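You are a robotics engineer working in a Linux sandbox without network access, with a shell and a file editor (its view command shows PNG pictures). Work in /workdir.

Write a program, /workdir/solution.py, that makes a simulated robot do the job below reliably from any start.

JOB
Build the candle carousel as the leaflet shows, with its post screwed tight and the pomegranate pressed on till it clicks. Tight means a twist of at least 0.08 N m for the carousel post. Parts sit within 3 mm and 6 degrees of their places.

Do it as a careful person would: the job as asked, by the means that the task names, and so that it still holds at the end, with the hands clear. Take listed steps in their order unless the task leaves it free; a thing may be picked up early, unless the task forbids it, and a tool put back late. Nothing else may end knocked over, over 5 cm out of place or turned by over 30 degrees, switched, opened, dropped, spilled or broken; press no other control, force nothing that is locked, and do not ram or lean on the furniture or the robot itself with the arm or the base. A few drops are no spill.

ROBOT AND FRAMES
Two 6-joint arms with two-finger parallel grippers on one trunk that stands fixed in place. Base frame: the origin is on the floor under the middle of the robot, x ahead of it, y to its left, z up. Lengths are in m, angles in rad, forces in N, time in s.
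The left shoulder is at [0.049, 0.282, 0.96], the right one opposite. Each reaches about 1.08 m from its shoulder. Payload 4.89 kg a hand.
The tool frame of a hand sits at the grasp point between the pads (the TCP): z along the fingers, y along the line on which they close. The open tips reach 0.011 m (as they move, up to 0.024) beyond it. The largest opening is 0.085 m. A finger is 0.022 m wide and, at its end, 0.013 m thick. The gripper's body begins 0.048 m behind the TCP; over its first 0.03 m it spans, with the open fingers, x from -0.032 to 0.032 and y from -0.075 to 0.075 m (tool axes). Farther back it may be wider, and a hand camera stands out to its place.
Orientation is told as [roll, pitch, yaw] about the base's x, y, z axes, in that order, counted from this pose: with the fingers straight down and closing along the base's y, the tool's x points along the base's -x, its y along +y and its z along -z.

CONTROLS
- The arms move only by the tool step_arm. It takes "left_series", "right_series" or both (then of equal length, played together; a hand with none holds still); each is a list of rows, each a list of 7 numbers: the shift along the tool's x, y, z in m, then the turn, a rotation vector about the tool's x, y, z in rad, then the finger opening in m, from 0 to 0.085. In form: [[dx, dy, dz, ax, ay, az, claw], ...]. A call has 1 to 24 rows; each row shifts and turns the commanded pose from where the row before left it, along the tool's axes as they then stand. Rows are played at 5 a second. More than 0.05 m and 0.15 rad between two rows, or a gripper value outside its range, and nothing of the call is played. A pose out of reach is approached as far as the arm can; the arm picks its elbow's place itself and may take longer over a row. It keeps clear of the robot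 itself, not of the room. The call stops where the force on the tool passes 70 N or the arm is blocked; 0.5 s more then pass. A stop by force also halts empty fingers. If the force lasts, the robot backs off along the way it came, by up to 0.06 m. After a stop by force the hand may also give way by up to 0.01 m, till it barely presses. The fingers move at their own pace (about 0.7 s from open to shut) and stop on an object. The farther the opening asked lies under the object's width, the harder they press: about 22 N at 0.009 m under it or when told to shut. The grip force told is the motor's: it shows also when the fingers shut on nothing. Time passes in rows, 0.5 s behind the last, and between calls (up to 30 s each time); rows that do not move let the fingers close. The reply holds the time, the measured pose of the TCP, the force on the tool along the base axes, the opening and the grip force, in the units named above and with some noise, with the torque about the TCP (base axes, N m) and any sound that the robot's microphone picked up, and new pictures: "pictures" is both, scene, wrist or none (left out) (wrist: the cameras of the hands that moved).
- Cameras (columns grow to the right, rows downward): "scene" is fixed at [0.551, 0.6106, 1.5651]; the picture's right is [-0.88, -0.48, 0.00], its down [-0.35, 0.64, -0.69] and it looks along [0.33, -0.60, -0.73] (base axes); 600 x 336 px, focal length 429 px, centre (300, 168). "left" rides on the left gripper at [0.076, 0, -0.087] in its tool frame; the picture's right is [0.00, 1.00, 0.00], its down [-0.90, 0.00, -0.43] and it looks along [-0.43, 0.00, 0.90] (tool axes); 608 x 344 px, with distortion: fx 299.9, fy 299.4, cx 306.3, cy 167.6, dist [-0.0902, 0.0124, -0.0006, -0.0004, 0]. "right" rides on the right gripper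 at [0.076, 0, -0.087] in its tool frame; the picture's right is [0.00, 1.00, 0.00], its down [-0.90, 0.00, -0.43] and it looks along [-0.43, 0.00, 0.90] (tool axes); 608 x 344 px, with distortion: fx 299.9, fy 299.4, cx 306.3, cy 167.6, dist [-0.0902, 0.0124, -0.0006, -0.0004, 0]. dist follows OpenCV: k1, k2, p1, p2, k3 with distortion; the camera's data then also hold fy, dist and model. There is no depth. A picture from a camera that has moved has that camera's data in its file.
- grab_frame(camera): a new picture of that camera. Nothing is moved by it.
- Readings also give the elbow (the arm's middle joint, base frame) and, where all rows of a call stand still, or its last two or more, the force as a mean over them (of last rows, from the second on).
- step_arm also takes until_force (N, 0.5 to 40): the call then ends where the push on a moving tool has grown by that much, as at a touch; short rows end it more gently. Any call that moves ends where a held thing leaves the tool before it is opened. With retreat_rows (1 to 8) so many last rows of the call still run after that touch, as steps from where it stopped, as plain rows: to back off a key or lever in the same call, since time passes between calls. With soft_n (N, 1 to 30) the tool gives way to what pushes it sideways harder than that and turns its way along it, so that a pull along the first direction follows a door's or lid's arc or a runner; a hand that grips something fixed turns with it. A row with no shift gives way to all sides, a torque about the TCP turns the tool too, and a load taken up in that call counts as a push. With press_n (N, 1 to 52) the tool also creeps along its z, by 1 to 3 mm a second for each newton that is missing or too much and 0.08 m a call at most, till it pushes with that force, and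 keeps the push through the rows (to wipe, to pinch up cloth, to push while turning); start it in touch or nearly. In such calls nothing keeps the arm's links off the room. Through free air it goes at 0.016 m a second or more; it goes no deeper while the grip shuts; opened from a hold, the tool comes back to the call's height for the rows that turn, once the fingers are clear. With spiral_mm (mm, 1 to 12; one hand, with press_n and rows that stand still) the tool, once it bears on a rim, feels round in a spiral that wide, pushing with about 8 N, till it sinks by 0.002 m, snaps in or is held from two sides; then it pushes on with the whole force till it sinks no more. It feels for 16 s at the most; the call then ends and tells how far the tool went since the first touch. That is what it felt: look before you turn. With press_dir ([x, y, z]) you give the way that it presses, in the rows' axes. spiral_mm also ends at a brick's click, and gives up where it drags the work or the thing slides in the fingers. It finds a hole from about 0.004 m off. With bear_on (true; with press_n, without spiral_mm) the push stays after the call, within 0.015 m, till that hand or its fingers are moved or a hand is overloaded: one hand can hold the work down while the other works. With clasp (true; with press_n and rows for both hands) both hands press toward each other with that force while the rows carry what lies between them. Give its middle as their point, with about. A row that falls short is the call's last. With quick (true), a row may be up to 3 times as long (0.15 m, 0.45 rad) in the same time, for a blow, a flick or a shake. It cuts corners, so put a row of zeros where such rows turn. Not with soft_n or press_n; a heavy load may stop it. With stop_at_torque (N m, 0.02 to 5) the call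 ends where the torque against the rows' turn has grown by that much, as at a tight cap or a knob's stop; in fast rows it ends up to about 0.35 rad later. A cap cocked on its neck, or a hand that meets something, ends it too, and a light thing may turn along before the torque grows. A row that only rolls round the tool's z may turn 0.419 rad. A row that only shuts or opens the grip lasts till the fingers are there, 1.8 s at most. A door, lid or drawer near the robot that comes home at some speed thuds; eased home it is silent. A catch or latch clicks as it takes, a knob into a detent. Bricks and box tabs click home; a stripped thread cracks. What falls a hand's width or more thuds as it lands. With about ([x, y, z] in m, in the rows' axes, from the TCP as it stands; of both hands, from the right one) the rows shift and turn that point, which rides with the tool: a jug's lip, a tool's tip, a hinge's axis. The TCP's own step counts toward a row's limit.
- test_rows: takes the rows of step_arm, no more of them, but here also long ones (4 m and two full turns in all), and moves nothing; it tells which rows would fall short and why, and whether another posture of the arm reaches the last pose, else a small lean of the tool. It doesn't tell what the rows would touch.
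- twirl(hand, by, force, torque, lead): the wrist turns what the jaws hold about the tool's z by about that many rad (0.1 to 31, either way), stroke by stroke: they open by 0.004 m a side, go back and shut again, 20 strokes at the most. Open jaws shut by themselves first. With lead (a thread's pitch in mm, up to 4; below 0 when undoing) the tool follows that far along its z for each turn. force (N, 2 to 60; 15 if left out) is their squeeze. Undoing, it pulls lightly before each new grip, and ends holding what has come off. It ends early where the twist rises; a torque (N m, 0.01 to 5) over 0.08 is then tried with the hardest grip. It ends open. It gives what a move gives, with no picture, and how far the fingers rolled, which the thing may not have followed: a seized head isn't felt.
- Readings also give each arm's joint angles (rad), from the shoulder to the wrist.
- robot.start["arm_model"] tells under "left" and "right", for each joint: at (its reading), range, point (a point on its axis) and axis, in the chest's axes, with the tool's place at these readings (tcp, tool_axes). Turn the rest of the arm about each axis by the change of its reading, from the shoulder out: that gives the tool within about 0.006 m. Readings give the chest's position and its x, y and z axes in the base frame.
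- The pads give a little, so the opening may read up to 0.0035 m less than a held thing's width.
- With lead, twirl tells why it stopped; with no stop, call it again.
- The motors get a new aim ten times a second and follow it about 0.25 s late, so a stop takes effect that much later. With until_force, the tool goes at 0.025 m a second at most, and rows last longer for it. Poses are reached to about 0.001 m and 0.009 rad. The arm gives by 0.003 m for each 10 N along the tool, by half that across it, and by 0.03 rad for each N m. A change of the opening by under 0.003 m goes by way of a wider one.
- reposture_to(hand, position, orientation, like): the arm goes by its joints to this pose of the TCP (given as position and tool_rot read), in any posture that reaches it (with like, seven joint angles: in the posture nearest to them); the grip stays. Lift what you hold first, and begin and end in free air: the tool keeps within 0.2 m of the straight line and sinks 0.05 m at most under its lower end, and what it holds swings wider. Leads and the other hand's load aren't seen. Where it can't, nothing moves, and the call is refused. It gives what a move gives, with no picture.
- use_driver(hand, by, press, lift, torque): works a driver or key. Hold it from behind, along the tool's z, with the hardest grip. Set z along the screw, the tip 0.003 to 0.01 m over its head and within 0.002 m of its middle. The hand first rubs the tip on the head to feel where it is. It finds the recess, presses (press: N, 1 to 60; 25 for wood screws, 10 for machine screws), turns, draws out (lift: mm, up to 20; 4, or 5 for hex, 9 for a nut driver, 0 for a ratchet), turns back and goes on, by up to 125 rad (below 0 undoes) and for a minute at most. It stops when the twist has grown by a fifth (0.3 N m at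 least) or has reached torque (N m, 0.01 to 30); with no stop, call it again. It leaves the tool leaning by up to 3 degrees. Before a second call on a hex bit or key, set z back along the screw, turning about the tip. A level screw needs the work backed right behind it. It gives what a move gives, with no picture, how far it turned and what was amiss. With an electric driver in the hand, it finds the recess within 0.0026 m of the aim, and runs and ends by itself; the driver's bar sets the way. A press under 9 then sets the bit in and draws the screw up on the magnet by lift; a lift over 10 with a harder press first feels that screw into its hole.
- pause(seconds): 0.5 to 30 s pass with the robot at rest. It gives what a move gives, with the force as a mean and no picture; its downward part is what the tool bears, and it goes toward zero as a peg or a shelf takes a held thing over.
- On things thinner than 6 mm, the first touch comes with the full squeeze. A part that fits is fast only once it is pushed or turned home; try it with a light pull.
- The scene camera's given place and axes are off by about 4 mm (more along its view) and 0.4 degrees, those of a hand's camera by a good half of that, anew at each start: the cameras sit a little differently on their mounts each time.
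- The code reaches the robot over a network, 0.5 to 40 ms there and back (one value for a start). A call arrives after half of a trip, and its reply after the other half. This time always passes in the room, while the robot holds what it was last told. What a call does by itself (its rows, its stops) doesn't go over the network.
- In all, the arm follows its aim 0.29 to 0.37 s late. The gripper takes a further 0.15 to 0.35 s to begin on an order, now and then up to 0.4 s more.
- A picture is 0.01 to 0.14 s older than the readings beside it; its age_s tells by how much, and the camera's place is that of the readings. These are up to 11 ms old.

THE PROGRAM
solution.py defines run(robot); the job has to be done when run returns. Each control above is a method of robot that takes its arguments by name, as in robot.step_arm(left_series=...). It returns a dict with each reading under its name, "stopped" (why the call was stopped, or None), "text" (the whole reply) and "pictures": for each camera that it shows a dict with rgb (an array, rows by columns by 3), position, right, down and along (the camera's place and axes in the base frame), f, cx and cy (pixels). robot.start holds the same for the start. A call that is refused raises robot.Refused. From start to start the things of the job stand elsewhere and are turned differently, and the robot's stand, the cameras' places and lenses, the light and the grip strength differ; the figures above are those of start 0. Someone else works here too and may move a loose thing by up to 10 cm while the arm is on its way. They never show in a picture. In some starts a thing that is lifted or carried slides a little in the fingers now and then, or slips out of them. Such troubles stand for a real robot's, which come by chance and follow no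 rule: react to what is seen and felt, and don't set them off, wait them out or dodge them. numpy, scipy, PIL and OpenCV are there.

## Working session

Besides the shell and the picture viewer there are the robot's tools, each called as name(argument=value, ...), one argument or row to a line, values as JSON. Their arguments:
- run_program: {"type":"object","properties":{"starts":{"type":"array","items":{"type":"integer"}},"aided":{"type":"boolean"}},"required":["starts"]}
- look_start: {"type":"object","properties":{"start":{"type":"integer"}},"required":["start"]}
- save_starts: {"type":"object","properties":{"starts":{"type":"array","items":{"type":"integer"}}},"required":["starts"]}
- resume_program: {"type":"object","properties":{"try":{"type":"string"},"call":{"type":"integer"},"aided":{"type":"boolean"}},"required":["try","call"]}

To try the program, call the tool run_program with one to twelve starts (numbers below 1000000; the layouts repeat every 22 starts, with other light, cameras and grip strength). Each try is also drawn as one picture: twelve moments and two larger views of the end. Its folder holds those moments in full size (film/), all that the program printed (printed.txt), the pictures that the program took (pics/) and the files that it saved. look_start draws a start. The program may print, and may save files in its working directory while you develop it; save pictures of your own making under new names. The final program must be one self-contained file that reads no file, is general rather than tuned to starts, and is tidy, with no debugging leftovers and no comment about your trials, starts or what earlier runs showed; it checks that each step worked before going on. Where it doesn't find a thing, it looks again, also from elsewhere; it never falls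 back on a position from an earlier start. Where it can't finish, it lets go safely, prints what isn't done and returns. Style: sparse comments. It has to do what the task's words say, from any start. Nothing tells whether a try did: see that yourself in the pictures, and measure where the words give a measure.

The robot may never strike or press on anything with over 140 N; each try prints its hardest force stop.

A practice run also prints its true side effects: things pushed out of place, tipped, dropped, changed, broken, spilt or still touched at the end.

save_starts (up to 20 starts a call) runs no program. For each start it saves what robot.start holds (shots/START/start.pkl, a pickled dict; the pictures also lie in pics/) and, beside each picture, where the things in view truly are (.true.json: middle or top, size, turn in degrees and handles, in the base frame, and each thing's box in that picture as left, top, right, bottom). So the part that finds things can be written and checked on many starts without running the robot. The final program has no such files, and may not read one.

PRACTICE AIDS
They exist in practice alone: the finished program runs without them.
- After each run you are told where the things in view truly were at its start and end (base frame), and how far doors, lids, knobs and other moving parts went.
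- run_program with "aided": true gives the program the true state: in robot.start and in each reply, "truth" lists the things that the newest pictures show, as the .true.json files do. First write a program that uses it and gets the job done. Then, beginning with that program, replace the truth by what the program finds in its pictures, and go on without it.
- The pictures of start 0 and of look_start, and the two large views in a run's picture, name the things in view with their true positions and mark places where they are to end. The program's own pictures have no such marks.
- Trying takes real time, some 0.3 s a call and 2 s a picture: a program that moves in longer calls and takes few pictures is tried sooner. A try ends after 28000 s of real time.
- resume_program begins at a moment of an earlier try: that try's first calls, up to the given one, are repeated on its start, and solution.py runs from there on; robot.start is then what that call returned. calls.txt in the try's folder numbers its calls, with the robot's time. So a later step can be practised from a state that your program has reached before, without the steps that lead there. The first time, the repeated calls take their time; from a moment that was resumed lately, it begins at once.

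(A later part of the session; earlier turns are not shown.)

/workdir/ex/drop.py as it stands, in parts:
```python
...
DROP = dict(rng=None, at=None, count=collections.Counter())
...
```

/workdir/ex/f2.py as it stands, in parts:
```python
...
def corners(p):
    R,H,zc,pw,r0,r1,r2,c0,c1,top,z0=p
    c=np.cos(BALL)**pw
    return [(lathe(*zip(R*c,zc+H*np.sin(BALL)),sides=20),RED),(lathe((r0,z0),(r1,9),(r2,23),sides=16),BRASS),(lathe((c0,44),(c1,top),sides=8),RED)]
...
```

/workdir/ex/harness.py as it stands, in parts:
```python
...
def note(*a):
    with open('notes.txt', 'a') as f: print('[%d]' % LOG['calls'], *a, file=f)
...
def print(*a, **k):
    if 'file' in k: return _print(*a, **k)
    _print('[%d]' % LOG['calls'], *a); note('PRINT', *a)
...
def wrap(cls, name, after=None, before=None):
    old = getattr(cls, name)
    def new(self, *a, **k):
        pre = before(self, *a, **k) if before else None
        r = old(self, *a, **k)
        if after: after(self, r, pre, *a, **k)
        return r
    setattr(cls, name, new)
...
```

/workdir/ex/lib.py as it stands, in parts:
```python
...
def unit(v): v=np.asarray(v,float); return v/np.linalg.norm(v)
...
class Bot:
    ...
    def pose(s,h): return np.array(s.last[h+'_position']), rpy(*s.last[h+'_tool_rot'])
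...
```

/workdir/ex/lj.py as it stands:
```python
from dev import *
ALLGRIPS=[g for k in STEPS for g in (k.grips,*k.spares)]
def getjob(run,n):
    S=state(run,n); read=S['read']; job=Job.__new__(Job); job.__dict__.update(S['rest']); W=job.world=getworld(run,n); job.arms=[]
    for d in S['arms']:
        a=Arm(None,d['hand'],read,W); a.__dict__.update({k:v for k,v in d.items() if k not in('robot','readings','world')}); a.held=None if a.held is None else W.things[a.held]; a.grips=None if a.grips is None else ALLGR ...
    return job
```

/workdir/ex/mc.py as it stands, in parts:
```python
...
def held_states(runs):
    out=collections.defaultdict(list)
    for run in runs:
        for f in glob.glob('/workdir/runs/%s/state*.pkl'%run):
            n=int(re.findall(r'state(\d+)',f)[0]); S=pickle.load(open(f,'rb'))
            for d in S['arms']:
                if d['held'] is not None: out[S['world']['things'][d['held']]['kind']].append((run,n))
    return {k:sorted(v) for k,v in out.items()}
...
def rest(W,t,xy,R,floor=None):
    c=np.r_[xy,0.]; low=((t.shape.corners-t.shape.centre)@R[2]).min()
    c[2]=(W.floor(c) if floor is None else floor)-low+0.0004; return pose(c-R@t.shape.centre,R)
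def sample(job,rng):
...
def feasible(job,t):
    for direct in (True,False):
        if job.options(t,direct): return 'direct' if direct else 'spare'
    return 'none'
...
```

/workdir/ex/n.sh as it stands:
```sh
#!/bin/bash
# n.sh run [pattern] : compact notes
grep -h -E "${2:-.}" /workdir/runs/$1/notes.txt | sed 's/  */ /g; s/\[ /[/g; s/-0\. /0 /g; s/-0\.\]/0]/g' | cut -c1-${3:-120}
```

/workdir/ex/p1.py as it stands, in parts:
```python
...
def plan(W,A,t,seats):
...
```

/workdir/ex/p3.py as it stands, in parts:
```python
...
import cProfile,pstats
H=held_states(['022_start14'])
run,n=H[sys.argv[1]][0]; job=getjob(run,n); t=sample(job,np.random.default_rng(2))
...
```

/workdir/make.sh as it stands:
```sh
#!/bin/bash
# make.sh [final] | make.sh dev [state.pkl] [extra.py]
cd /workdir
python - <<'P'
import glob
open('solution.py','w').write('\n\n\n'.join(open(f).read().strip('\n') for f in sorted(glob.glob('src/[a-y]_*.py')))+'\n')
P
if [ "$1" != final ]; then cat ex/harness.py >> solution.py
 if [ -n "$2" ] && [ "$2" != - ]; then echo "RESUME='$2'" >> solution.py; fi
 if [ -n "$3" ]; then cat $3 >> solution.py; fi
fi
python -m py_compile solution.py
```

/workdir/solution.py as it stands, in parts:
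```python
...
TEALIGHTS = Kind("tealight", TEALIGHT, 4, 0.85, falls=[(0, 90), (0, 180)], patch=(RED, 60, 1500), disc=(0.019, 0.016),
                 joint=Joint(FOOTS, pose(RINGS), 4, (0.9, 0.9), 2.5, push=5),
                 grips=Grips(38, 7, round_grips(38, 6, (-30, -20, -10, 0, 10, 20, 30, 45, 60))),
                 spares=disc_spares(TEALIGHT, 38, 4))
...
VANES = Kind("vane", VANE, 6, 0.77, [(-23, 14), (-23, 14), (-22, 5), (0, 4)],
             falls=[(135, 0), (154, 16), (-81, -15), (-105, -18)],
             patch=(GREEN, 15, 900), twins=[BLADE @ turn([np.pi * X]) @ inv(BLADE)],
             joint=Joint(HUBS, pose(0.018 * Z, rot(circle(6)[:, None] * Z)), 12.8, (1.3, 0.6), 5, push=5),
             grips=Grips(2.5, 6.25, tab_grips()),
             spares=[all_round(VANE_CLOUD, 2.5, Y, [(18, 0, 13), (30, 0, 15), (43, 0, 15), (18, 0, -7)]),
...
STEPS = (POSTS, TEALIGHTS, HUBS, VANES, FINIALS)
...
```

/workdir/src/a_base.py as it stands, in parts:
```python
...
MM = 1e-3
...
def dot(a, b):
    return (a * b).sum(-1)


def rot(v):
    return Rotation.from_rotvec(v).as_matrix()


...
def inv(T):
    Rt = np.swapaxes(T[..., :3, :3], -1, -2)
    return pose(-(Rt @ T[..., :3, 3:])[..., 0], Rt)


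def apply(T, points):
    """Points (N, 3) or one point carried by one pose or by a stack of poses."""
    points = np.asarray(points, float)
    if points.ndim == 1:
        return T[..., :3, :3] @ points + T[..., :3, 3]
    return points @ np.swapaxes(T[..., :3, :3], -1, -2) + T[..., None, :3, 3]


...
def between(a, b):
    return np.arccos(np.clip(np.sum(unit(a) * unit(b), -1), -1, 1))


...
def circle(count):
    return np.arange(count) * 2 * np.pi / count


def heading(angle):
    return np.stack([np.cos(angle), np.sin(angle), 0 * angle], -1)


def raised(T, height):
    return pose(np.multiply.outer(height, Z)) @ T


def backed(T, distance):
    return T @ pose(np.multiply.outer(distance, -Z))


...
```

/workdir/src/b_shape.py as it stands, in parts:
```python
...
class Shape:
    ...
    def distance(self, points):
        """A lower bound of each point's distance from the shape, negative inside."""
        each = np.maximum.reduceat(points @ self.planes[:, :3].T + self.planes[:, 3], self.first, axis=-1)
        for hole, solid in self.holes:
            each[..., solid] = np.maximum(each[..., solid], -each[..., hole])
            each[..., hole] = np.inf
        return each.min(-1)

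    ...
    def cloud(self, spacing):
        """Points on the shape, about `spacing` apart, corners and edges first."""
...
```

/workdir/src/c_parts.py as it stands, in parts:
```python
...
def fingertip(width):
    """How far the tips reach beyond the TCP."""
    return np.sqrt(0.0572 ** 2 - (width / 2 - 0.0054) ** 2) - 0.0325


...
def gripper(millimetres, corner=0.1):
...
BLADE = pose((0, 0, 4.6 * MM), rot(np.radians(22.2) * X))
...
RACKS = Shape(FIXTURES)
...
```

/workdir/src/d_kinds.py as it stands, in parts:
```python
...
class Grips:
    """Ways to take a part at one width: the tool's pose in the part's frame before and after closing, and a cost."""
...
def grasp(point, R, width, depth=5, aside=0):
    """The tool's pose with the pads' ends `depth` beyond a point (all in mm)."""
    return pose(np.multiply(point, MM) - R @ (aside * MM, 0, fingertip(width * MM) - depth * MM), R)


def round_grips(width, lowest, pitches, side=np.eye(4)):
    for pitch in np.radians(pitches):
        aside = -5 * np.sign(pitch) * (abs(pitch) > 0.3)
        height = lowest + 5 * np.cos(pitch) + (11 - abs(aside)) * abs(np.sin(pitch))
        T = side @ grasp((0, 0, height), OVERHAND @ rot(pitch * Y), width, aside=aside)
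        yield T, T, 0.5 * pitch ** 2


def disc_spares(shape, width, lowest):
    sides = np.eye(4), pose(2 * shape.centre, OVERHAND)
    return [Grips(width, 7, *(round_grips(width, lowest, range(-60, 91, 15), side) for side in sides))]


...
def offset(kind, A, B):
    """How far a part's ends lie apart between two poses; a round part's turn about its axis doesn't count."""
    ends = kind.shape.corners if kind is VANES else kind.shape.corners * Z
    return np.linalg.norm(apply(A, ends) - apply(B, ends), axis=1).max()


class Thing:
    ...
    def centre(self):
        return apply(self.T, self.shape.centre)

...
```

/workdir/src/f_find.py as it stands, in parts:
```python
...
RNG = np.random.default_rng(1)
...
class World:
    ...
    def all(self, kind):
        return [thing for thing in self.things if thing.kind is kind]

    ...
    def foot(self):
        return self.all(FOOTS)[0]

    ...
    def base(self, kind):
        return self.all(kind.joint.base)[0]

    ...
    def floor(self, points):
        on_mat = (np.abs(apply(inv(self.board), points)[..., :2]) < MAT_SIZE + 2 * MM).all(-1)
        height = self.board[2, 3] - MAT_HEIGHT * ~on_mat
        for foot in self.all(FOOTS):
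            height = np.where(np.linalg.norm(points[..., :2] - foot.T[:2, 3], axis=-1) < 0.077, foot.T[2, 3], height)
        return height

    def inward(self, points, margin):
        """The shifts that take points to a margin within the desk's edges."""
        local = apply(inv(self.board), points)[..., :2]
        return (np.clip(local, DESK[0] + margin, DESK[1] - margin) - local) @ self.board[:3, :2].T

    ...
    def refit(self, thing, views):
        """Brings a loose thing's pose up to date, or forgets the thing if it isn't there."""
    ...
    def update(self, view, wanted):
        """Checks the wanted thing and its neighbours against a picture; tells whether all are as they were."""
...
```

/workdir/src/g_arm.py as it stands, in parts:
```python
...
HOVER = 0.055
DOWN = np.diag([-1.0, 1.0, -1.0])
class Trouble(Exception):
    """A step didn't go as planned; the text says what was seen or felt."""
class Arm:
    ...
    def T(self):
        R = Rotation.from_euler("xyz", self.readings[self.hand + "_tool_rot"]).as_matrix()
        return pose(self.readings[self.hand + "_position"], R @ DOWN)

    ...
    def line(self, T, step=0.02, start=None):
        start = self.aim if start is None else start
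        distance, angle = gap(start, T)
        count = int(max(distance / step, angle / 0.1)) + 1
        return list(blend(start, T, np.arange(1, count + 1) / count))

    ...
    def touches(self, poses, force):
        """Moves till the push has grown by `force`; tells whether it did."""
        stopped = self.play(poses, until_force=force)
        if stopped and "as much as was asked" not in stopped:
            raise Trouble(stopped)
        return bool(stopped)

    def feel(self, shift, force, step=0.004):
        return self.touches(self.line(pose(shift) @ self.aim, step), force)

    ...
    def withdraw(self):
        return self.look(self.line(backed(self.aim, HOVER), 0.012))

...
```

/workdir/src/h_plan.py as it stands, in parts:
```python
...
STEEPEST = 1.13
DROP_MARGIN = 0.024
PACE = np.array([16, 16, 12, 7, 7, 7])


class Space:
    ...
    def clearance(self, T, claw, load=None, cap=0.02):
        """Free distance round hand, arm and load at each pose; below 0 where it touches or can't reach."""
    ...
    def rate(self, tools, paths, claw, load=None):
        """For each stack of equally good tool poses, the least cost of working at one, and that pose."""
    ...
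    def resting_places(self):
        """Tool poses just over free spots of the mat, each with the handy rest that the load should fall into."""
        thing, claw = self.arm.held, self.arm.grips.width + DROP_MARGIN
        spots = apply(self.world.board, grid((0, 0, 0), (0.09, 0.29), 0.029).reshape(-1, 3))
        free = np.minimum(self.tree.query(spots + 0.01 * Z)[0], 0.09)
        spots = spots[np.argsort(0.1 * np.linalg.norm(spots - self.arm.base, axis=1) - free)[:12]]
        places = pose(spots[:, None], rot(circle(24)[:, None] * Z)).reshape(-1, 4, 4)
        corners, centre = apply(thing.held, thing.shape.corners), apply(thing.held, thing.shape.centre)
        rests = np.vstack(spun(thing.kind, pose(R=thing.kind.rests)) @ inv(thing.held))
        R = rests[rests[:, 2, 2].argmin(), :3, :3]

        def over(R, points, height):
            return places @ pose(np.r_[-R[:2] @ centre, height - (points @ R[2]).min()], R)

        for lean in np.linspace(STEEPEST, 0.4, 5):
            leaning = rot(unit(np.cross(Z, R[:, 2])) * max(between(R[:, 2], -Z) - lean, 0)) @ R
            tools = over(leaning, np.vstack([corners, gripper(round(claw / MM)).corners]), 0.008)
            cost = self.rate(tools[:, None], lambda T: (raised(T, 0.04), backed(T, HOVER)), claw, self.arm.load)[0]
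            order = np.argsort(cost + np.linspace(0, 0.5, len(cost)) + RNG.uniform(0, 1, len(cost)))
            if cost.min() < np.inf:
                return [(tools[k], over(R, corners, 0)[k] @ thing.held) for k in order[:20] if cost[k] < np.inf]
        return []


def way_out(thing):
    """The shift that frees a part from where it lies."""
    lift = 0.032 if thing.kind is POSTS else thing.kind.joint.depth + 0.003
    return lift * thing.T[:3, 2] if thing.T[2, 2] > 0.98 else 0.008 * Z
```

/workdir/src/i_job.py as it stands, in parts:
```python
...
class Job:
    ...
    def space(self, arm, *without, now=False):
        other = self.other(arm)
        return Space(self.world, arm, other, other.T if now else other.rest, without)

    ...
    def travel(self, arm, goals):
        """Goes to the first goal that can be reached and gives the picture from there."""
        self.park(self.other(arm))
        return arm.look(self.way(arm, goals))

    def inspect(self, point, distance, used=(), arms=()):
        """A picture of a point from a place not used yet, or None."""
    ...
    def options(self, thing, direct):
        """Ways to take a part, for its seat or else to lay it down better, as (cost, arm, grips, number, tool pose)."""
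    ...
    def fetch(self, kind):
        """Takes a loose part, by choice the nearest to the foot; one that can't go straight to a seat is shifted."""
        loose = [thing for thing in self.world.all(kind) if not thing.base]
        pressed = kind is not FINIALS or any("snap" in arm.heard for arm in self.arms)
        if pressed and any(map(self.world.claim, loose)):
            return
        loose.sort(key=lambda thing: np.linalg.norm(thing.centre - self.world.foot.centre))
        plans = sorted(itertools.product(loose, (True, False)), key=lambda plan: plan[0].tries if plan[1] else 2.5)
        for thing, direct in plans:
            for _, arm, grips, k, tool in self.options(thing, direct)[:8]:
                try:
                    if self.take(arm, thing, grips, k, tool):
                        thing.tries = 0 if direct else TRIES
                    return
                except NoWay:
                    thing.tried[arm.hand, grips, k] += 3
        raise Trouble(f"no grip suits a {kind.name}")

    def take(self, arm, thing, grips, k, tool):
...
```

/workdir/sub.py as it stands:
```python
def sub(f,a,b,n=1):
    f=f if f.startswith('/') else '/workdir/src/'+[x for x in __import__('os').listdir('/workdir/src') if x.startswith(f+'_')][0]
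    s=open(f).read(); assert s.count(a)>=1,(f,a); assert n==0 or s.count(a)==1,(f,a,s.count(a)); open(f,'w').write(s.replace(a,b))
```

```bash
cd /workdir; python - <<'E'
from sub import sub
sub('h','''DROP_MARGIN = 0.024
''','''DROP_MARGIN = 0.024
SHOVE = 0.035
''')
sub('h','''        return []


def way_out''','''        return []

    def shoves(self, thing, count=3000):
        """Ways to push a part into the open with the shut fingers, as (cost, tool pose, shift)."""
        world, ways, points = self.world, heading(circle(24)), apply(thing.T, thing.kind.cloud)
        swept = points[::5] + 0.003 * Z + np.multiply.outer((0.3, 0.6, 1, 1.3), SHOVE * ways)[:, :, None]
        fixed = [(RACKS, world.board)] + [(t.shape, t.T) for t in world.things if t.base or t.kind not in STEPS]
        room = np.min([swept[..., 2] - world.floor(swept), *(s.distance(apply(inv(T), swept)) for s, T in fixed)], 0)
        free = (room.min((0, 2)) > -0.003) & (dot(world.inward(thing.centre + SHOVE * ways, 0.06), ways) > -0.001)
        if not free.any():
            return []
        openness = np.minimum(self.tree.query([swept[-1], swept[-1] + 0.12 * Z])[0], 0.1).mean((0, 2))

        k = RNG.choice(np.flatnonzero(free), count)
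        aims = RNG.choice(points[points[:, 2] > points[:, 2].min() + 0.007], count)
        R = Rotation.from_euler("zyz", RNG.uniform(0, (7, STEEPEST, 7), (count, 3))).as_matrix() @ DOWN
        run_up, fingers = RNG.uniform(0.01, 0.04, (count, 1)), gripper(0)
        starts = aims - run_up * ways[k] - fingertip(0) * R[:, :, 2]
        starts[:, 2] = aims[:, 2] - 0.004 - (R[:, 2] @ fingers.corners.T).min(1)
        tools, shifts = pose(starts, R), (run_up + SHOVE) * ways[k]

        def approach(T):
            return T, backed(T, 0.015), backed(T, 0.035), backed(T, HOVER)

        cost = self.rate(tools[:, None], lambda T: (*approach(T), pose(shifts / 2) @ T, *approach(pose(shifts) @ T)), 0)[0]
        cost += 100 * (np.abs(np.cross(aims - thing.centre, ways[k])[:, 2]) - 2 * openness[k])
        clear = np.min([fingers.clearance(T, cKDTree(points), 0.005) for T in approach(tools)], axis=0) > 0.003
        return [(cost[n], tools[n], shifts[n]) for n in np.flatnonzero(clear & (cost < np.inf))]


def way_out''')
sub('d','''    return [Grips(width, 7, *(round_grips(width, lowest, range(-60, 91, 15), side) for side in sides))]
''','''    height = 2 * shape.centre[2] / MM
    edgewise = grasp((width / 2 - 4, 0, height / 2), np.c_[-Y, Z, -X], height)
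    return [Grips(width, 7, *(round_grips(width, lowest, range(-60, 91, 15), side) for side in sides)),
            Grips(height, 7, [(side @ edgewise, side @ edgewise, 2) for side in sides])]
''')
E
cd ex; cat > mcs.py <<'E'
from mc import *
runs=[r for r in sorted(os.listdir('/workdir/runs')) if r[:4] in('022_','023_') and r!='023_start54']
H=held_states(runs)
def tryit(job,t):
    out=''
    for s in range(4):
        r=feasible(job,t)
        if r!='none': return out+r
        t0=time.time(); P=sorted((p for arm in job.arms for p in job.space(arm,t).shoves(t)),key=itemgetter(0))
        if not P: return out+'STUCK'
        c,tool,shift=P[0]; out+='(n%d lean%.0f dir%.0f %.0fs) '%(len(P),np.degrees(between(tool[:3,2],-Z)),np.degrees(np.arctan2(shift[1],shift[0])),time.time()-t0)
        t.T=pose(unit(shift)*SHOVE)@t.T; p=apply(t.T,t.kind.cloud); t.T=raised(t.T,(job.world.floor(p)-p[:,2]).max())
    return out+'NONE'
for spec in sys.argv[1:]:
    name,ids=spec.split(':')
    if name[0]=='0':
        job=getjob(name,int(ids))
        for t in job.world.all(TEALIGHTS):
            if not t.base: print(name,t.centre,tryit(job,t),flush=True)
        continue
    for i in map(int,ids.split(',')):
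        rng=np.random.default_rng(i); run,n=H[name][rng.integers(len(H[name]))]
        job=getjob(run,n); t=sample(job,rng); print(name,i,tryit(job,t),flush=True)
E
(python mcs.py vane:33,45,61,64,83,87,98,100,103,108,109,113,123,131,133,158,173,178,188,194,199 > /tmp/a.txt 2>&1 &  python mcs.py pomegranate:15,18,19,24,44,49,51,62,70,79 tealight:1,21,53 026_start0:160 026_start3:127 > /tmp/b.txt 2>&1; wait); cat /tmp/a.txt /tmp/b.txt
```

```text
Still running in the background as job /tmp/bash_jobs.1000/b0b47e5745e7 (pid 3275).
```

```bash
cat /tmp/a.txt /tmp/b.txt; free -m; ps aux | grep mcs | head
```

```text
vane 33 (n122 lean32 dir-15 16s) direct
vane 45 (n153 lean57 dir165 14s) (n272 lean61 dir-135 13s) spare
vane 61 (n85 lean48 dir75 6s) (n111 lean17 dir75 6s) (n142 lean43 dir-105 6s) (n106 lean48 dir90 5s) NONE
vane 64 (n89 lean59 dir-75 20s) spare
vane 83 (n162 lean56 dir45 13s) spare
vane 87 (n237 lean53 dir-75 8s) spare
vane 98 STUCK
vane 100 (n101 lean32 dir15 13s) (n182 lean37 dir0 9s) (n264 lean57 dir15 8s) (n271 lean35 dir60 8s) NONE
vane 103 (n3 lean46 dir-30 36s) (n40 lean65 dir-60 17s) direct
vane 108 (n324 lean26 dir-30 15s) spare
vane 109 (n5 lean59 dir90 46s) spare
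vane 113 (n11 lean63 dir-30 38s) (n27 lean52 dir-75 19s) (n22 lean58 dir-60 11s) (n56 lean58 dir-30 10s) NONE
vane 123 (n57 lean63 dir135 30s) spare
vane 131 (n132 lean56 dir30 8s) (n171 lean20 dir75 7s) (n286 lean41 dir60 7s) (n310 lean48 dir-120 6s) NONE
vane 133 STUCK
vane 158 (n20 lean60 dir60 8s) (n29 lean64 dir60 6s) (n55 lean23 dir75 5s) (n101 lean25 dir15 5s) NONE
vane 173 (n20 lean29 dir-15 13s) direct
vane 178 (n129 lean53 dir-105 25s) (n320 lean58 dir-90 20s) (n535 lean7 dir-15 16s) spare
vane 188 STUCK
pomegranate 15 (n50 lean54 dir-150 4s) direct
pomegranate 18 (n167 lean52 dir30 10s) spare
pomegranate 19 (n13 lean61 dir-105 48s) direct
pomegranate 24 (n184 lean51 dir15 10s) (n160 lean27 dir0 8s) direct
pomegranate 44 STUCK
pomegranate 49 (n239 lean60 dir-30 10s) spare
pomegranate 51 (n35 lean60 dir75 8s) spare
pomegranate 62 (n161 lean58 dir-135 20s) direct
pomegranate 70 (n10 lean59 dir-45 27s) spare
pomegranate 79 (n16 lean51 dir-90 3s) spare
tealight 1 (n98 lean63 dir120 12s) direct
tealight 21 STUCK
tealight 53 (n107 lean60 dir-105 10s) spare
026_start0 [0.763 0.083 0.758] spare
026_start3 [0.787 0.179 0.747] (n47 lean59 dir-45 9s) direct
026_start3 [0.74  0.174 0.747] direct
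               total        used        free      shared  buff/cache   available
Mem:            3987         417        3495          13         302        3569
Swap:              0           0           0
agent     3404  0.0  0.0   4320  2680 ?        S    19:14   0:00 grep mcs
```

```bash
cd /workdir/ex; kill -- -$(cat /tmp/bash_jobs.1000/b0b47e5745e7/pid); cat > vh.py <<'E'
# vane in the open: for which rests and headings is there a grip?
from mc import *
job=getjob('022_start14',10**6); W=job.world
for a in job.arms: a.aim=a.rest; a.busy=False
t=W.all(VANES)[0]; t.base=t.seat=None
print(W.foot.T[:3,3])
for li in map(int,sys.argv[1:]):
    R0=VANES.lies[li]; print('rest',li,np.degrees(Rotation.from_matrix(R0).as_euler('xyz')).round(), 'blade tilt %.0f'%np.degrees(between((R0@BLADE[:3,:3])[:,2],Z)))
    for loc in ((0.05,0.12),(0.1,-0.27),(-0.08,0.29)):
        s=''
        for yaw in circle(12):
            t.T=rest(W,t,apply(W.board,(*loc,0))[:2],rot(yaw*Z)@R0)
            o=job.options(t,True)
            if o: s+='D '; continue
            o=job.options(t,False); s+=(''.join(sorted({str([VANES.grips,*VANES.spares].index(x[2])%5) for x in o})) or '-')+' '
        print('  ',t.centre[:2],s,flush=True)
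E
(python vh.py 3 4 5 > /tmp/a.txt 2>&1 &  python vh.py 0 6 7 > /tmp/b.txt 2>&1; wait); cat /tmp/a.txt /tmp/b.txt
```

```text
[0.73  0.03  0.757]
rest 3 [0. 4. 0.] blade tilt 23
   [0.835 0.15 ] 013 D D D D 013 D D D D D D 
   [ 0.885 -0.24 ] D D D D D D D D D D D D 
   [0.705 0.32 ] D D D D D D D D D D D D 
rest 4 [135.   0.   0.] blade tilt 157
   [0.835 0.15 ] 014 04 014 - - 0 04 0 0 4 - 04 
   [ 0.885 -0.24 ] 04 04 014 014 014 04 04 0 0 0 0 04 
   [0.705 0.32 ] 014 014 014 014 014 04 04 014 014 014 014 014 
rest 5 [154.  16.   0.] blade tilt 164
   [0.835 0.15 ] 14 14 14 14 14 4 4 4 - 1 14 14 
   [ 0.885 -0.24 ] 1 14 14 14 14 14 14 14 4 4 4 14 
   [0.705 0.32 ] 14 14 14 14 14 14 14 14 14 14 14 14 
[0.73  0.03  0.757]
rest 0 [-23.  14.   0.] blade tilt 14
   [0.835 0.15 ] D D D D D D D D D D D D 
   [ 0.885 -0.24 ] D D D D D D D D D D D D 
   [0.705 0.32 ] D D D D D D D D D D D D 
rest 6 [-81. -15.  -0.] blade tilt 60
   [0.835 0.15 ] - - - 2 2 2 2 2 2 2 2 - 
   [ 0.885 -0.24 ] 2 - - - - 2 2 2 2 2 2 2 
   [0.705 0.32 ] 2 2 2 2 2 2 2 2 2 2 2 2 
rest 7 [-105.  -18.    0.] blade tilt 83
   [0.835 0.15 ] 2 2 2 2 2 2 2 2 2 2 2 2 
   [ 0.885 -0.24 ] 2 2 2 2 2 2 2 2 2 2 2 2 
   [0.705 0.32 ] 2 2 2 2 2 2 2 2 2 2 2 2 bash: kill: (-3275) - No such process
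```

```bash
cd /workdir; python - <<'E'
from sub import sub
s=open('src/h_plan.py').read()
a=s.index('    def shoves('); b=s.index('def way_out')
new='''    def ways_out(self, thing):
        """The directions in which a part can slide, and how much open space it has at the end of each."""
        world, ways, points = self.world, heading(circle(24)), apply(thing.T, thing.kind.cloud[::5])
        swept = points + 0.003 * Z + np.multiply.outer((0.3, 0.6, 1, 1.3), SHOVE * ways)[:, :, None]
        fixed = [(RACKS, world.board)] + [(t.shape, t.T) for t in world.things if t.base or t.kind not in STEPS]
        room = np.min([swept[..., 2] - world.floor(swept), *(s.distance(apply(inv(T), swept)) for s, T in fixed)], 0)
        free = (room.min((0, 2)) > -0.003) & (dot(world.inward(thing.centre + SHOVE * ways, 0.06), ways) > -0.001)
        return ways[free], np.minimum(self.tree.query([swept[-1], swept[-1] + 0.12 * Z])[0], 0.1).mean((0, 2))[free]

    def shoves(self, thing, count=2000):
        """Ways to push a part into the open with the shut fingers, as (cost, tool pose, shift)."""
        def approach(T):
            return [backed(T, distance) for distance in (0, 0.015, 0.035, HOVER)]

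        points, fingers, (ways, openness) = apply(thing.T, thing.kind.cloud), gripper(0), self.ways_out(thing)
        if not len(ways):
            return []
        k, run_up = RNG.integers(len(ways), size=count), RNG.uniform(0.01, 0.04, (count, 1))
        aims = RNG.choice(points[points[:, 2] > points[:, 2].min() + 0.007], count)
        R = Rotation.from_euler("zyz", RNG.uniform(0, (7, STEEPEST, 7), (count, 3))).as_matrix() @ DOWN
        tools = pose(aims - run_up * ways[k] - fingertip(0) * R[:, :, 2], R)
        tools[:, 2, 3] = aims[:, 2] - 0.004 - (R[:, 2] @ fingers.corners.T).min(1)
        clear = np.min([fingers.clearance(T, cKDTree(points), 0.005) for T in approach(tools)], axis=0) > 0.003
        cost = 150 * np.linalg.norm(np.cross(aims - thing.centre, ways[k]), axis=1) - 200 * openness[k]
        tools, shifts, cost = tools[clear], ((run_up + SHOVE) * ways[k])[clear], cost[clear]
        cost += self.rate(tools[:, None], lambda T: [*approach(T), pose(shifts / 2) @ T, *approach(pose(shifts) @ T)], 0)[0]
        return [plan for plan in zip(cost, tools, shifts) if plan[0] < np.inf]


'''
open('src/h_plan.py','w').write(s[:a]+new+s[b:])
sub('i','''        raise Trouble(f"no grip suits a {kind.name}")
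''','''        self.shove(loose[RNG.integers(len(loose))])

    def shove(self, thing):
        """Looks closely at a part that no grip suits and, if it lies as was thought, pushes it into the open."""
        world, before, views = self.world, thing.T, []
        for _ in range(2):
            views += filter(None, [self.inspect(thing.centre, 0.22, views)])
        if views and not world.refit(thing, views) or offset(thing.kind, before, thing.T) > 0.004:
            return
        plans = [(*plan, arm) for arm in self.arms for plan in self.space(arm, thing).shoves(thing)]
        for _, tool, shift, arm in sorted(plans, key=itemgetter(0))[:8]:
            arm.claw = 0.0
            with contextlib.suppress(NoWay):
                self.travel(arm, [backed(tool, HOVER)])
                if not arm.touches(arm.line(tool, 0.005), 3):
                    arm.feel(shift, 4)
                    thing.T = pose(SHOVE * unit(shift)) @ thing.T
                world.update(arm.withdraw(), thing)
                break
        raise Trouble(f"no grip suited a {thing.kind.name}")
''')
E
cd ex; (python mcs.py vane:33,45,64,103 > /tmp/a.txt 2>&1 &  python mcs.py pomegranate:18,24,62,70 tealight:1,53  026_start3:127 > /tmp/b.txt 2>&1; wait); cat /tmp/a.txt /tmp/b.txt; ./n.sh 026_start10 . 140 | sed -n '/^\[34[0-9]\]/,$p' | head -50
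```

```text
vane 33 (n75 lean58 dir-30 7s) direct
vane 45 (n89 lean45 dir165 5s) (n176 lean58 dir-135 5s) spare
vane 64 (n63 lean57 dir-90 10s) spare
vane 103 (n3 lean55 dir60 10s) (n29 lean64 dir60 9s) spare
pomegranate 18 (n111 lean58 dir0 5s) (n119 lean53 dir15 4s) spare
pomegranate 24 (n105 lean53 dir15 4s) (n80 lean11 dir15 4s) direct
pomegranate 62 (n119 lean61 dir-135 8s) direct
pomegranate 70 (n8 lean64 dir-75 11s) direct
tealight 1 (n89 lean60 dir120 3s) direct
tealight 53 (n46 lean58 dir-105 2s) spare
026_start3 [0.787 0.179 0.747] (n36 lean59 dir-60 2s) direct
026_start3 [0.74  0.174 0.747] direct
[341] LET GO pomegranate [0.8125, -0.2379, 0.8059]
[343] PRINT a pomegranate slipped out of the fingers
[343] look_around ['pomegranate'] 1
[344] found pomegranate [0.836 -0.261 0.751] tilt 77 merit 1.26
[344] take pomegranate [0.836 -0.261 0.751] tilt 77 right set 0 grip 0 pitch -60 skew 0.0 lean 17
[345] refit pomegranate True offset 0.0 tilt 77
[352] load 0.86 0.84 0.85 0.75 mm [-0.4 0 0.1] deg [0. 0. 0]
[353] load 0.78 0.82 0.81 0.80 mm [0 0 0.1] deg [0. 0 0]
[353] track hub False 0.75 n 22 mm [0. 0. 0.] deg [0. 0. 0.]
[353] PRINT the hub isn't seen where it was
[354] load 0.79 0.85 0.80 0.79 mm [0 0 0.] deg [0. 0 0]
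[355] load 0.87 0.87 0.85 0.86 mm [0. 0. 0] deg [0. 0 0]
[355] track hub False 0.83 n 21 mm [0. 0. 0.] deg [0. 0. 0.]
[356] track foot True 0.55 n 27 mm [-0.1 0.5 0. ] deg [0. 0 2.]
[356] PRINT the hub isn't seen where it was
[357] load 0.84 0.86 0.88 0.87 mm [-0.2 0 0.3] deg [0. 0 0]
[358] load 0.80 0.81 0.78 0.79 mm [-0.1 0 0.1] deg [0. 0 0]
[358] track hub True 0.87 n 32 mm [-0.5 -1.1 0.5] deg [0.2 -0.6 -0.3]
[359] load 0.81 0.81 0.83 0.80 mm [0.3 0 -0.4] deg [0. 0 0]
[362] heard: snap
[362] insert pomegranate True calls 3 end mm [1.1 0.2 -0.2] deg [0.1 -0.3 -0.1]
[364] track hub False 0.88 n 14 mm [0. 0. 0.] deg [0. 0. 0.]
[364] sits pomegranate True 0.86 n 61 mm [1.5 0.2 -0.2] deg [-0.2 -1.2 0.1]
[365] track hub False 0.84 n 18 mm [0. 0. 0.] deg [0. 0. 0.]
[365] sits vane True 0.97 n 120 mm [0.1 0.4 0.2] deg [-0.2 0.6 0.2]
[365] track hub False 0.84 n 18 mm [0. 0. 0.] deg [0. 0. 0.]
[365] sits vane True 0.94 n 150 mm [-0.1 -0.4 1. ] deg [-1. 1. 0.4]
[365] track hub False 0.84 n 18 mm [0. 0. 0.] deg [0. 0. 0.]
[365] sits vane True 0.96 n 168 mm [-0.1 -0.9 -0.9] deg [-0.5 -0.7 0.3]
[365] track hub False 0.84 n 18 mm [0. 0. 0.] deg [0. 0. 0.]
[365] sits vane True 0.95 n 132 mm [-0.5 -0.1 0.7] deg [-0.6 0.8 -0.1]
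[365] sits tealight True 0.85 n 28 mm [-2.2 -0.7 -0.3] deg [0.7 -0.3 -0.1]
[365] track hub False 0.84 n 18 mm [0. 0. 0.] deg [0. 0. 0.]
[365] sits vane True 0.92 n 127 mm [0.6 -0.8 -0.5] deg [-0.1 0.4 0.1]
[365] track hub False 0.84 n 18 mm [0. 0. 0.] deg [0. 0. 0.]
[365] sits vane True 0.96 n 166 mm [0.1 -0.2 0.1] deg [-2.7 -1.6 0 ]
[365] track hub False 0.84 n 18 mm [0. 0. 0.] deg [0. 0. 0.]
[365] sits pomegranate True 0.88 n 40 mm [1.4 0.2 0.1] deg [-0.1 0.8 0. ]
[366] PRINT The carousel is built.
[366] PRINT cpu 173 s, time 1016.2
```

```bash
cd /workdir; python - <<'E'
from sub import sub
sub('f','seen = share > 0.7 * base.kind.par and count > 25','seen = share > 0.7 * base.kind.par and count > 20')
E
cat >> ex/drop.py <<'E'
wrap(Job, 'shove', before=lambda j, t: note('SHOVE', t.kind.name, t.centre, 'tilt %.0f' % np.degrees(between(t.T[:3, 2], Z))))
wrap(World, 'admit', before=lambda w, t: len(w.things), after=lambda w, r, pre, t: len(w.things) > pre and sum(DROP['count'].values()) and DROP.update(found=t))
_fetch = Job.fetch
def _fetch2(job, kind):
    t = DROP.pop('found', None)
    if t in job.world.things and t.kind is kind and DROP['rng'].uniform() < FORCE_SHOVE: return job.shove(t)
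    return _fetch(job, kind)
Job.fetch = _fetch2
FORCE_SHOVE = 0.5
E
./make.sh dev - ex/drop.py
```

```text
(no output)
```

run_program(
  starts=[0,1,3,5,7],
)

```text
start 0: the program ran to its end; ended at 1711 s after 572 calls; force stops 0; side effects: none; picture: runs/027_start0/film.png
truly, at the start (base frame, m): red tealight middle [0.936, 0.156, 0.751], turned 103.0 degrees; red tealight middle [0.881, 0.261, 0.751], turned 13.0 degrees; red tealight middle [0.883, -0.153, 0.751], turned 9.0 degrees; red tealight middle [0.843, -0.327, 0.751], turned 16.0 degrees; slotted wooden hub middle [0.908, 0.068, 0.748], turned 21.0 degrees; melon vane middle [0.708, 0.122, 0.748], turned -76.0 degrees; melon vane middle [0.748, 0.231, 0.748], turned -46.0 degrees; melon vane middle [1.035, 0.288, 0.739], turned 114.0 degrees; melon vane middle [0.967, -0.292, 0.743], turned 172.0 degrees; melon vane middle [0.743, -0.346, 0.748], turned 21.0 degrees; melon vane middle [0.965, -0.212, 0.743], turned 169.0 degrees; carousel post middle [0.945, -0.02, 0.817], turned 0.0 degrees; pomegranate finial middle [0.801, 0.099, 0.765], turned -85.0 degrees
truly, at the end (base frame, m): red tealight middle [0.743, 0.016, 0.769], turned 108.0 degrees; red tealight middle [0.816, 0.016, 0.769], turned -68.0 degrees; red tealight middle [0.743, -0.056, 0.769], turned -108.0 degrees; red tealight middle [0.816, -0.056, 0.769], turned 113.0 degrees; slotted wooden hub middle [0.779, -0.02, 0.891], turned 145.0 degrees; melon vane middle [0.738, 0.01, 0.903], turned 145.0 degrees; melon vane middle [0.774, -0.071, 0.903], turned -96.0 degrees; melon vane middle [0.826, 0.001, 0.903], turned 25.0 degrees; melon vane middle [0.785, 0.031, 0.903], turned 84.0 degrees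; melon vane middle [0.821, -0.051, 0.903], turned -35.0 degrees; melon vane middle [0.733, -0.041, 0.903], turned -155.0 degrees; carousel post middle [0.78, -0.02, 0.835], turned 171.0 degrees; pomegranate finial middle [0.78, -0.02, 0.929], turned -142.0 degrees
[23] a post slipped out of the fingers
[38] a post slipped out of the fingers
[46] no grip suited a post
[143] a tealight slipped out of the fingers
[157] a tealight slipped out of the fingers
[242] a hub slipped out of the fingers
[250] no grip suited a hub
[264] a hub slipped out of the fingers
[293] a vane slipped out of the fingers
[300] no grip suited a vane
[326] a vane slipped out of the fingers
[339] a vane slipped out of the fingers
[347] no grip suited a vane
[354] no grip suited a vane
[361] no grip suited a vane
[369] no grip suited a vane
[376] no grip suited a vane
[382] no grip suited a vane
[388] no grip suited a vane
[397] a vane slipped out of the fingers
[507] a pomegranate slipped out of the fingers
[530] a pomegranate slipped out of the fingers
[542] a pomegranate slipped out of the fingers
[572] The carousel is built.
[572] cpu 319 s, time 1711.2

start 1: the program ran to its end; ended at 3640 s after 888 calls; force stops 0; side effects: none; picture: runs/027_start1/film.png
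truly, at the start (base frame, m): red tealight middle [0.902, 0.375, 0.751], turned -27.0 degrees; red tealight middle [0.837, 0.339, 0.751], turned 58.0 degrees; red tealight middle [0.668, -0.226, 0.751], turned 129.0 degrees; red tealight middle [0.753, -0.099, 0.751], turned 67.0 degrees; slotted wooden hub middle [0.914, 0.132, 0.748], turned -85.0 degrees; melon vane middle [0.921, 0.214, 0.745], turned -2.0 degrees; melon vane middle [0.728, 0.149, 0.748], turned -2.0 degrees; melon vane middle [0.81, 0.246, 0.759], turned 90.0 degrees; melon vane middle [0.642, -0.112, 0.755], turned -62.0 degrees; melon vane middle [0.745, -0.186, 0.759], turned -90.0 degrees; melon vane middle [0.775, -0.292, 0.748], turned -23.0 degrees; carousel post middle [0.895, 0.03, 0.817], turned 0.0 degrees; pomegranate finial middle [0.899, -0.141, 0.765], turned 80.0 degrees; marble carousel foot middle [0.73, 0.03, 0.753], turned -90.0 degrees; carousel board middle [0.785, 0.03, 0.746], turned -90.0 degrees
truly, at the end (base frame, m): red tealight middle [0.694, -0.006, 0.769], turned -31.0 degrees; red tealight middle [0.765, 0.066, 0.769], turned 60.0 degrees; red tealight middle [0.694, 0.067, 0.769], turned -168.0 degrees; red tealight middle [0.708, -0.103, 0.75], turned -77.0 degrees; slotted wooden hub middle [0.915, 0.132, 0.748], turned -85.0 degrees; melon vane middle [0.924, 0.217, 0.745], turned -9.0 degrees; melon vane middle [0.728, 0.15, 0.748], turned -2.0 degrees; melon vane middle [0.809, 0.246, 0.76], turned 90.0 degrees; melon vane middle [0.642, -0.112, 0.755], turned -62.0 degrees; melon vane middle [0.745, -0.186, 0.759], turned -90.0 degrees; melon vane middle [0.775, -0.292, 0.748], turned -23.0 degrees; carousel post middle [0.73, 0.03, 0.835], turned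 115.0 degrees; pomegranate finial middle [0.899, -0.141, 0.765], turned 80.0 degrees
[24] a post slipped out of the fingers
[64] a post slipped out of the fingers
[96] no grip suited a post
[140] a tealight slipped out of the fingers
[159] a tealight slipped out of the fingers
[319] no tealight was found
[346] no tealight was found
[369] no tealight was found
[402] no tealight was found
[428] no tealight was found
[453] no tealight was found
[477] no tealight was found
[498] no tealight was found
[524] no tealight was found
[549] no tealight was found
[574] no tealight was found
[598] no tealight was found
[626] no tealight was found
[649] no tealight was found
[677] no tealight was found
[700] no tealight was found
[772] no tealight was found
[798] no tealight was found
[825] no tealight was found
[850] no tealight was found
[887] no tealight was found
[888] Not done: tealight, hub, vane, pomegranate.
[888] cpu 1438 s, time 3639.6

start 3: the program ran to its end; ended at 1579 s after 536 calls; force stops 0; side effects: none; picture: runs/027_start3/film.png
truly, at the start (base frame, m): red tealight middle [0.711, 0.162, 0.751], turned 103.0 degrees; red tealight middle [0.787, 0.178, 0.751], turned -37.0 degrees; red tealight middle [0.808, -0.118, 0.751], turned 27.0 degrees; red tealight middle [0.834, -0.212, 0.751], turned -154.0 degrees; slotted wooden hub middle [0.893, -0.046, 0.748], turned 110.0 degrees; melon vane middle [0.678, 0.348, 0.748], turned -57.0 degrees; melon vane middle [0.791, 0.281, 0.748], turned 148.0 degrees; melon vane middle [0.917, 0.346, 0.746], turned -7.0 degrees; melon vane middle [0.637, -0.151, 0.748], turned -103.0 degrees; melon vane middle [0.913, -0.25, 0.743], turned 174.0 degrees; melon vane middle [0.842, -0.336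, 0.743], turned 125.0 degrees; carousel post middle [0.895, 0.03, 0.817], turned 0.0 degrees; pomegranate finial middle [0.775, -0.173, 0.765], turned -97.0 degrees; marble carousel foot middle [0.73, 0.03, 0.753], turned -90.0 degrees; carousel board middle [0.785, 0.03, 0.746], turned -90.0 degrees
truly, at the end (base frame, m): red tealight middle [0.694, -0.005, 0.769], turned 97.0 degrees; red tealight middle [0.694, 0.066, 0.769], turned 43.0 degrees; red tealight middle [0.766, -0.007, 0.769], turned -56.0 degrees; red tealight middle [0.766, 0.066, 0.769], turned -53.0 degrees; slotted wooden hub middle [0.73, 0.03, 0.891], turned 124.0 degrees; melon vane middle [0.781, 0.034, 0.903], turned 4.0 degrees; melon vane middle [0.701, 0.073, 0.903], turned 124.0 degrees; melon vane middle [0.753, 0.076, 0.903], turned 64.0 degrees; melon vane middle [0.679, 0.026, 0.903], turned -176.0 degrees; melon vane middle [0.759, -0.013, 0.903], turned -56.0 degrees; melon vane middle [0.708, -0.016, 0.903], turned -116.0 degrees; carousel post middle [0.73, 0.03, 0.835], turned 26.0 degrees; pomegranate finial middle [0.73, 0.03, 0.929], turned 171.0 degrees
[20] a post slipped out of the fingers
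[59] a tealight slipped out of the fingers
[68] no grip suited a tealight
[77] no grip suited a tealight
[93] a tealight slipped out of the fingers
[101] no grip suited a tealight
[183] a hub slipped out of the fingers
[194] a hub slipped out of the fingers
[238] a vane slipped out of the fingers
[245] no grip suited a vane
[255] a vane slipped out of the fingers
[262] no grip suited a vane
[268] no grip suited a vane
[279] a vane slipped out of the fingers
[287] no grip suited a vane
[299] a vane slipped out of the fingers
[306] no grip suited a vane
[313] no grip suited a vane
[412] no grip suited a vane
[418] no grip suited a vane
[424] no grip suited a vane
[455] a pomegranate slipped out of the fingers
[462] no grip suited a pomegranate
[483] a pomegranate slipped out of the fingers
[503] the hub isn't seen where it was
[506] the hub isn't seen where it was
[509] the hub isn't seen where it was
[512] the hub isn't seen where it was
[515] the hub isn't seen where it was
[536] The carousel is built.
[536] cpu 312 s, time 1578.8

start 5: the program ran to its end; ended at 3585 s after 1084 calls; force stops 0; side effects: carousel vane5 on the floor; picture: runs/027_start5/film.png
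truly, at the start (base frame, m): red tealight middle [0.702, 0.34, 0.751], turned 91.0 degrees; red tealight middle [0.946, 0.378, 0.749], turned 58.0 degrees; red tealight middle [0.838, 0.015, 0.751], turned 180.0 degrees; red tealight middle [0.884, -0.27, 0.751], turned 45.0 degrees; slotted wooden hub middle [0.916, 0.156, 0.748], turned 145.0 degrees; melon vane middle [0.657, 0.172, 0.748], turned -150.0 degrees; melon vane middle [0.824, 0.373, 0.743], turned -66.0 degrees; melon vane middle [0.868, 0.247, 0.748], turned 176.0 degrees; melon vane middle [0.68, -0.186, 0.759], turned -90.0 degrees; melon vane middle [0.729, -0.285, 0.748], turned -105.0 degrees; melon vane middle [0.738, -0.095, 0.748], turned 173.0 degrees; carousel post middle [0.895, 0.03, 0.817], turned 0.0 degrees; pomegranate finial middle [0.818, -0.094, 0.765], turned 165.0 degrees; marble carousel foot middle [0.73, 0.03, 0.753], turned -90.0 degrees; carousel board middle [0.785, 0.03, 0.746], turned -90.0 degrees
truly, at the end (base frame, m): red tealight middle [0.765, 0.066, 0.769], turned 70.0 degrees; red tealight middle [0.693, 0.067, 0.769], turned 45.0 degrees; red tealight middle [0.693, -0.006, 0.769], turned 165.0 degrees; red tealight middle [0.766, -0.006, 0.769], turned 53.0 degrees; slotted wooden hub middle [0.73, 0.03, 0.891], turned 139.0 degrees; melon vane middle [0.681, 0.013, 0.903], turned -161.0 degrees; melon vane middle [0.691, 0.064, 0.903], turned 139.0 degrees; melon vane middle [0.74, 0.08, 0.903], turned 79.0 degrees; melon vane middle [0.837, -0.047, 0.751], turned -112.0 degrees; melon vane middle [0.769, -0.004, 0.903], turned -41.0 degrees; melon vane middle [0.151, -0.262, 0.009], turned -161.0 degrees; carousel post middle [0.73, 0.03, 0.835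], turned -2.0 degrees; pomegranate finial middle [0.818, -0.094, 0.765], turned 165.0 degrees
[19] a post slipped out of the fingers
[77] a tealight slipped out of the fingers
[109] a tealight slipped out of the fingers
[183] a vane slipped out of the fingers
[241] a vane slipped out of the fingers
[273] no grip suited a vane
[302] no grip suited a vane
[334] no grip suited a vane
[392] no grip suited a vane
[424] a vane slipped out of the fingers
[454] no grip suited a vane
[492] a vane slipped out of the fingers
[521] no grip suited a vane
[549] no grip suited a vane
[636] no grip suited a vane
[669] no grip suited a vane
[702] no grip suited a vane
[735] no grip suited a vane
[772] no grip suited a vane
[810] no grip suited a vane
[847] no grip suited a vane
[879] no grip suited a vane
[920] no grip suited a vane
[951] no grip suited a vane
[983] no grip suited a vane
[1016] no grip suited a vane
[1050] no grip suited a vane
[1083] no grip suited a vane
[1084] Not done: vane, pomegranate.
[1084] cpu 651 s, time 3585.3

start 7: the program ran to its end; ended at 9665 s after 2186 calls; force stops 0; side effects: carousel vane4 on the floor; carousel vane5 on the floor; picture: runs/027_start7/film.png
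truly, at the start (base frame, m): red tealight middle [0.903, 0.334, 0.751], turned 79.0 degrees; red tealight middle [0.714, 0.152, 0.751], turned 143.0 degrees; red tealight middle [0.771, -0.093, 0.751], turned 84.0 degrees; red tealight middle [1.007, -0.232, 0.742], turned -99.0 degrees; slotted wooden hub middle [0.863, 0.09, 0.748], turned -155.0 degrees; melon vane middle [0.818, 0.337, 0.748], turned -176.0 degrees; melon vane middle [0.611, 0.255, 0.747], turned 97.0 degrees; melon vane middle [0.866, 0.238, 0.748], turned -132.0 degrees; melon vane middle [0.657, -0.22, 0.743], turned -6.0 degrees; melon vane middle [0.906, -0.071, 0.748], turned -153.0 degrees; melon vane middle [0.81, -0.186, 0.759], turned -90.0 degrees; carousel post middle [0.895, 0.03, 0.817], turned 0.0 degrees; pomegranate finial middle [0.851, -0.307, 0.765], turned -114.0 degrees; marble carousel foot middle [0.73, 0.03, 0.753], turned -90.0 degrees; carousel board middle [0.785, 0.03, 0.746], turned -90.0 degrees
truly, at the end (base frame, m): red tealight middle [0.695, 0.066, 0.769], turned 73.0 degrees; red tealight middle [0.769, 0.065, 0.769], turned -152.0 degrees; red tealight middle [0.694, -0.005, 0.769], turned -179.0 degrees; red tealight middle [0.767, -0.008, 0.769], turned -51.0 degrees; slotted wooden hub middle [0.731, 0.029, 0.891], turned -101.0 degrees; melon vane middle [0.78, 0.046, 0.903], turned 19.0 degrees; melon vane middle [0.683, 0.012, 0.903], turned -161.0 degrees; melon vane middle [0.693, 0.064, 0.903], turned 139.0 degrees; melon vane middle [0.722, -0.021, 0.903], turned -101.0 degrees; melon vane middle [0.28, 0.007, 0.009], turned -17.0 degrees; melon vane middle [0.247, -0.053, 0.013], turned 67.0 degrees; carousel post middle [0.731, 0.029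, 0.835], turned 86.0 degrees; pomegranate finial middle [0.851, -0.307, 0.765], turned -114.0 degrees
[22] a post slipped out of the fingers
[31] no grip suited a post
[49] the fingers met something on their way to a post
[86] a post slipped out of the fingers
[93] no grip suited a post
[134] a tealight slipped out of the fingers
[148] a tealight slipped out of the fingers
[223] a hub slipped out of the fingers
[277] no hub was found
[304] no hub was found
[327] no hub was found
[353] no hub was found
[376] no grip suited a hub
[477] no hub was found
[501] no hub was found
[532] no hub was found
[559] no hub was found
[587] no hub was found
[610] no hub was found
[685] no hub was found
[888] no hub was found
[914] no hub was found
[941] no hub was found
[969] no hub was found
[991] no hub was found
[1022] no hub was found
[1086] no hub was found
[1111] no hub was found
[1133] no hub was found
[1157] no grip suited a hub
[1165] no grip suited a hub
[1172] no grip suited a hub
[1185] a hub slipped out of the fingers
[1208] the post isn't seen where it was
[1235] a vane slipped out of the fingers
[1276] a vane slipped out of the fingers
[1312] no grip suited a vane
[1347] no grip suited a vane
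[1393] a vane slipped out of the fingers
[1435] a vane slipped out of the fingers
[1469] no grip suited a vane
[1597] no grip suited a vane
[1703] no vane was found
[1727] no vane was found
[1752] no vane was found
[1778] no vane was found
[1811] no vane was found
[1842] no vane was found
[1864] no vane was found
[1895] no vane was found
[1919] no vane was found
[1951] no vane was found
[1979] no vane was found
[2005] no vane was found
[2032] no vane was found
[2057] no vane was found
[2082] no vane was found
[2103] no vane was found
[2133] no vane was found
[2158] no vane was found
[2185] no vane was found
[2186] Not done: vane, pomegranate.
[2186] cpu 4413 s, time 9665.0
```

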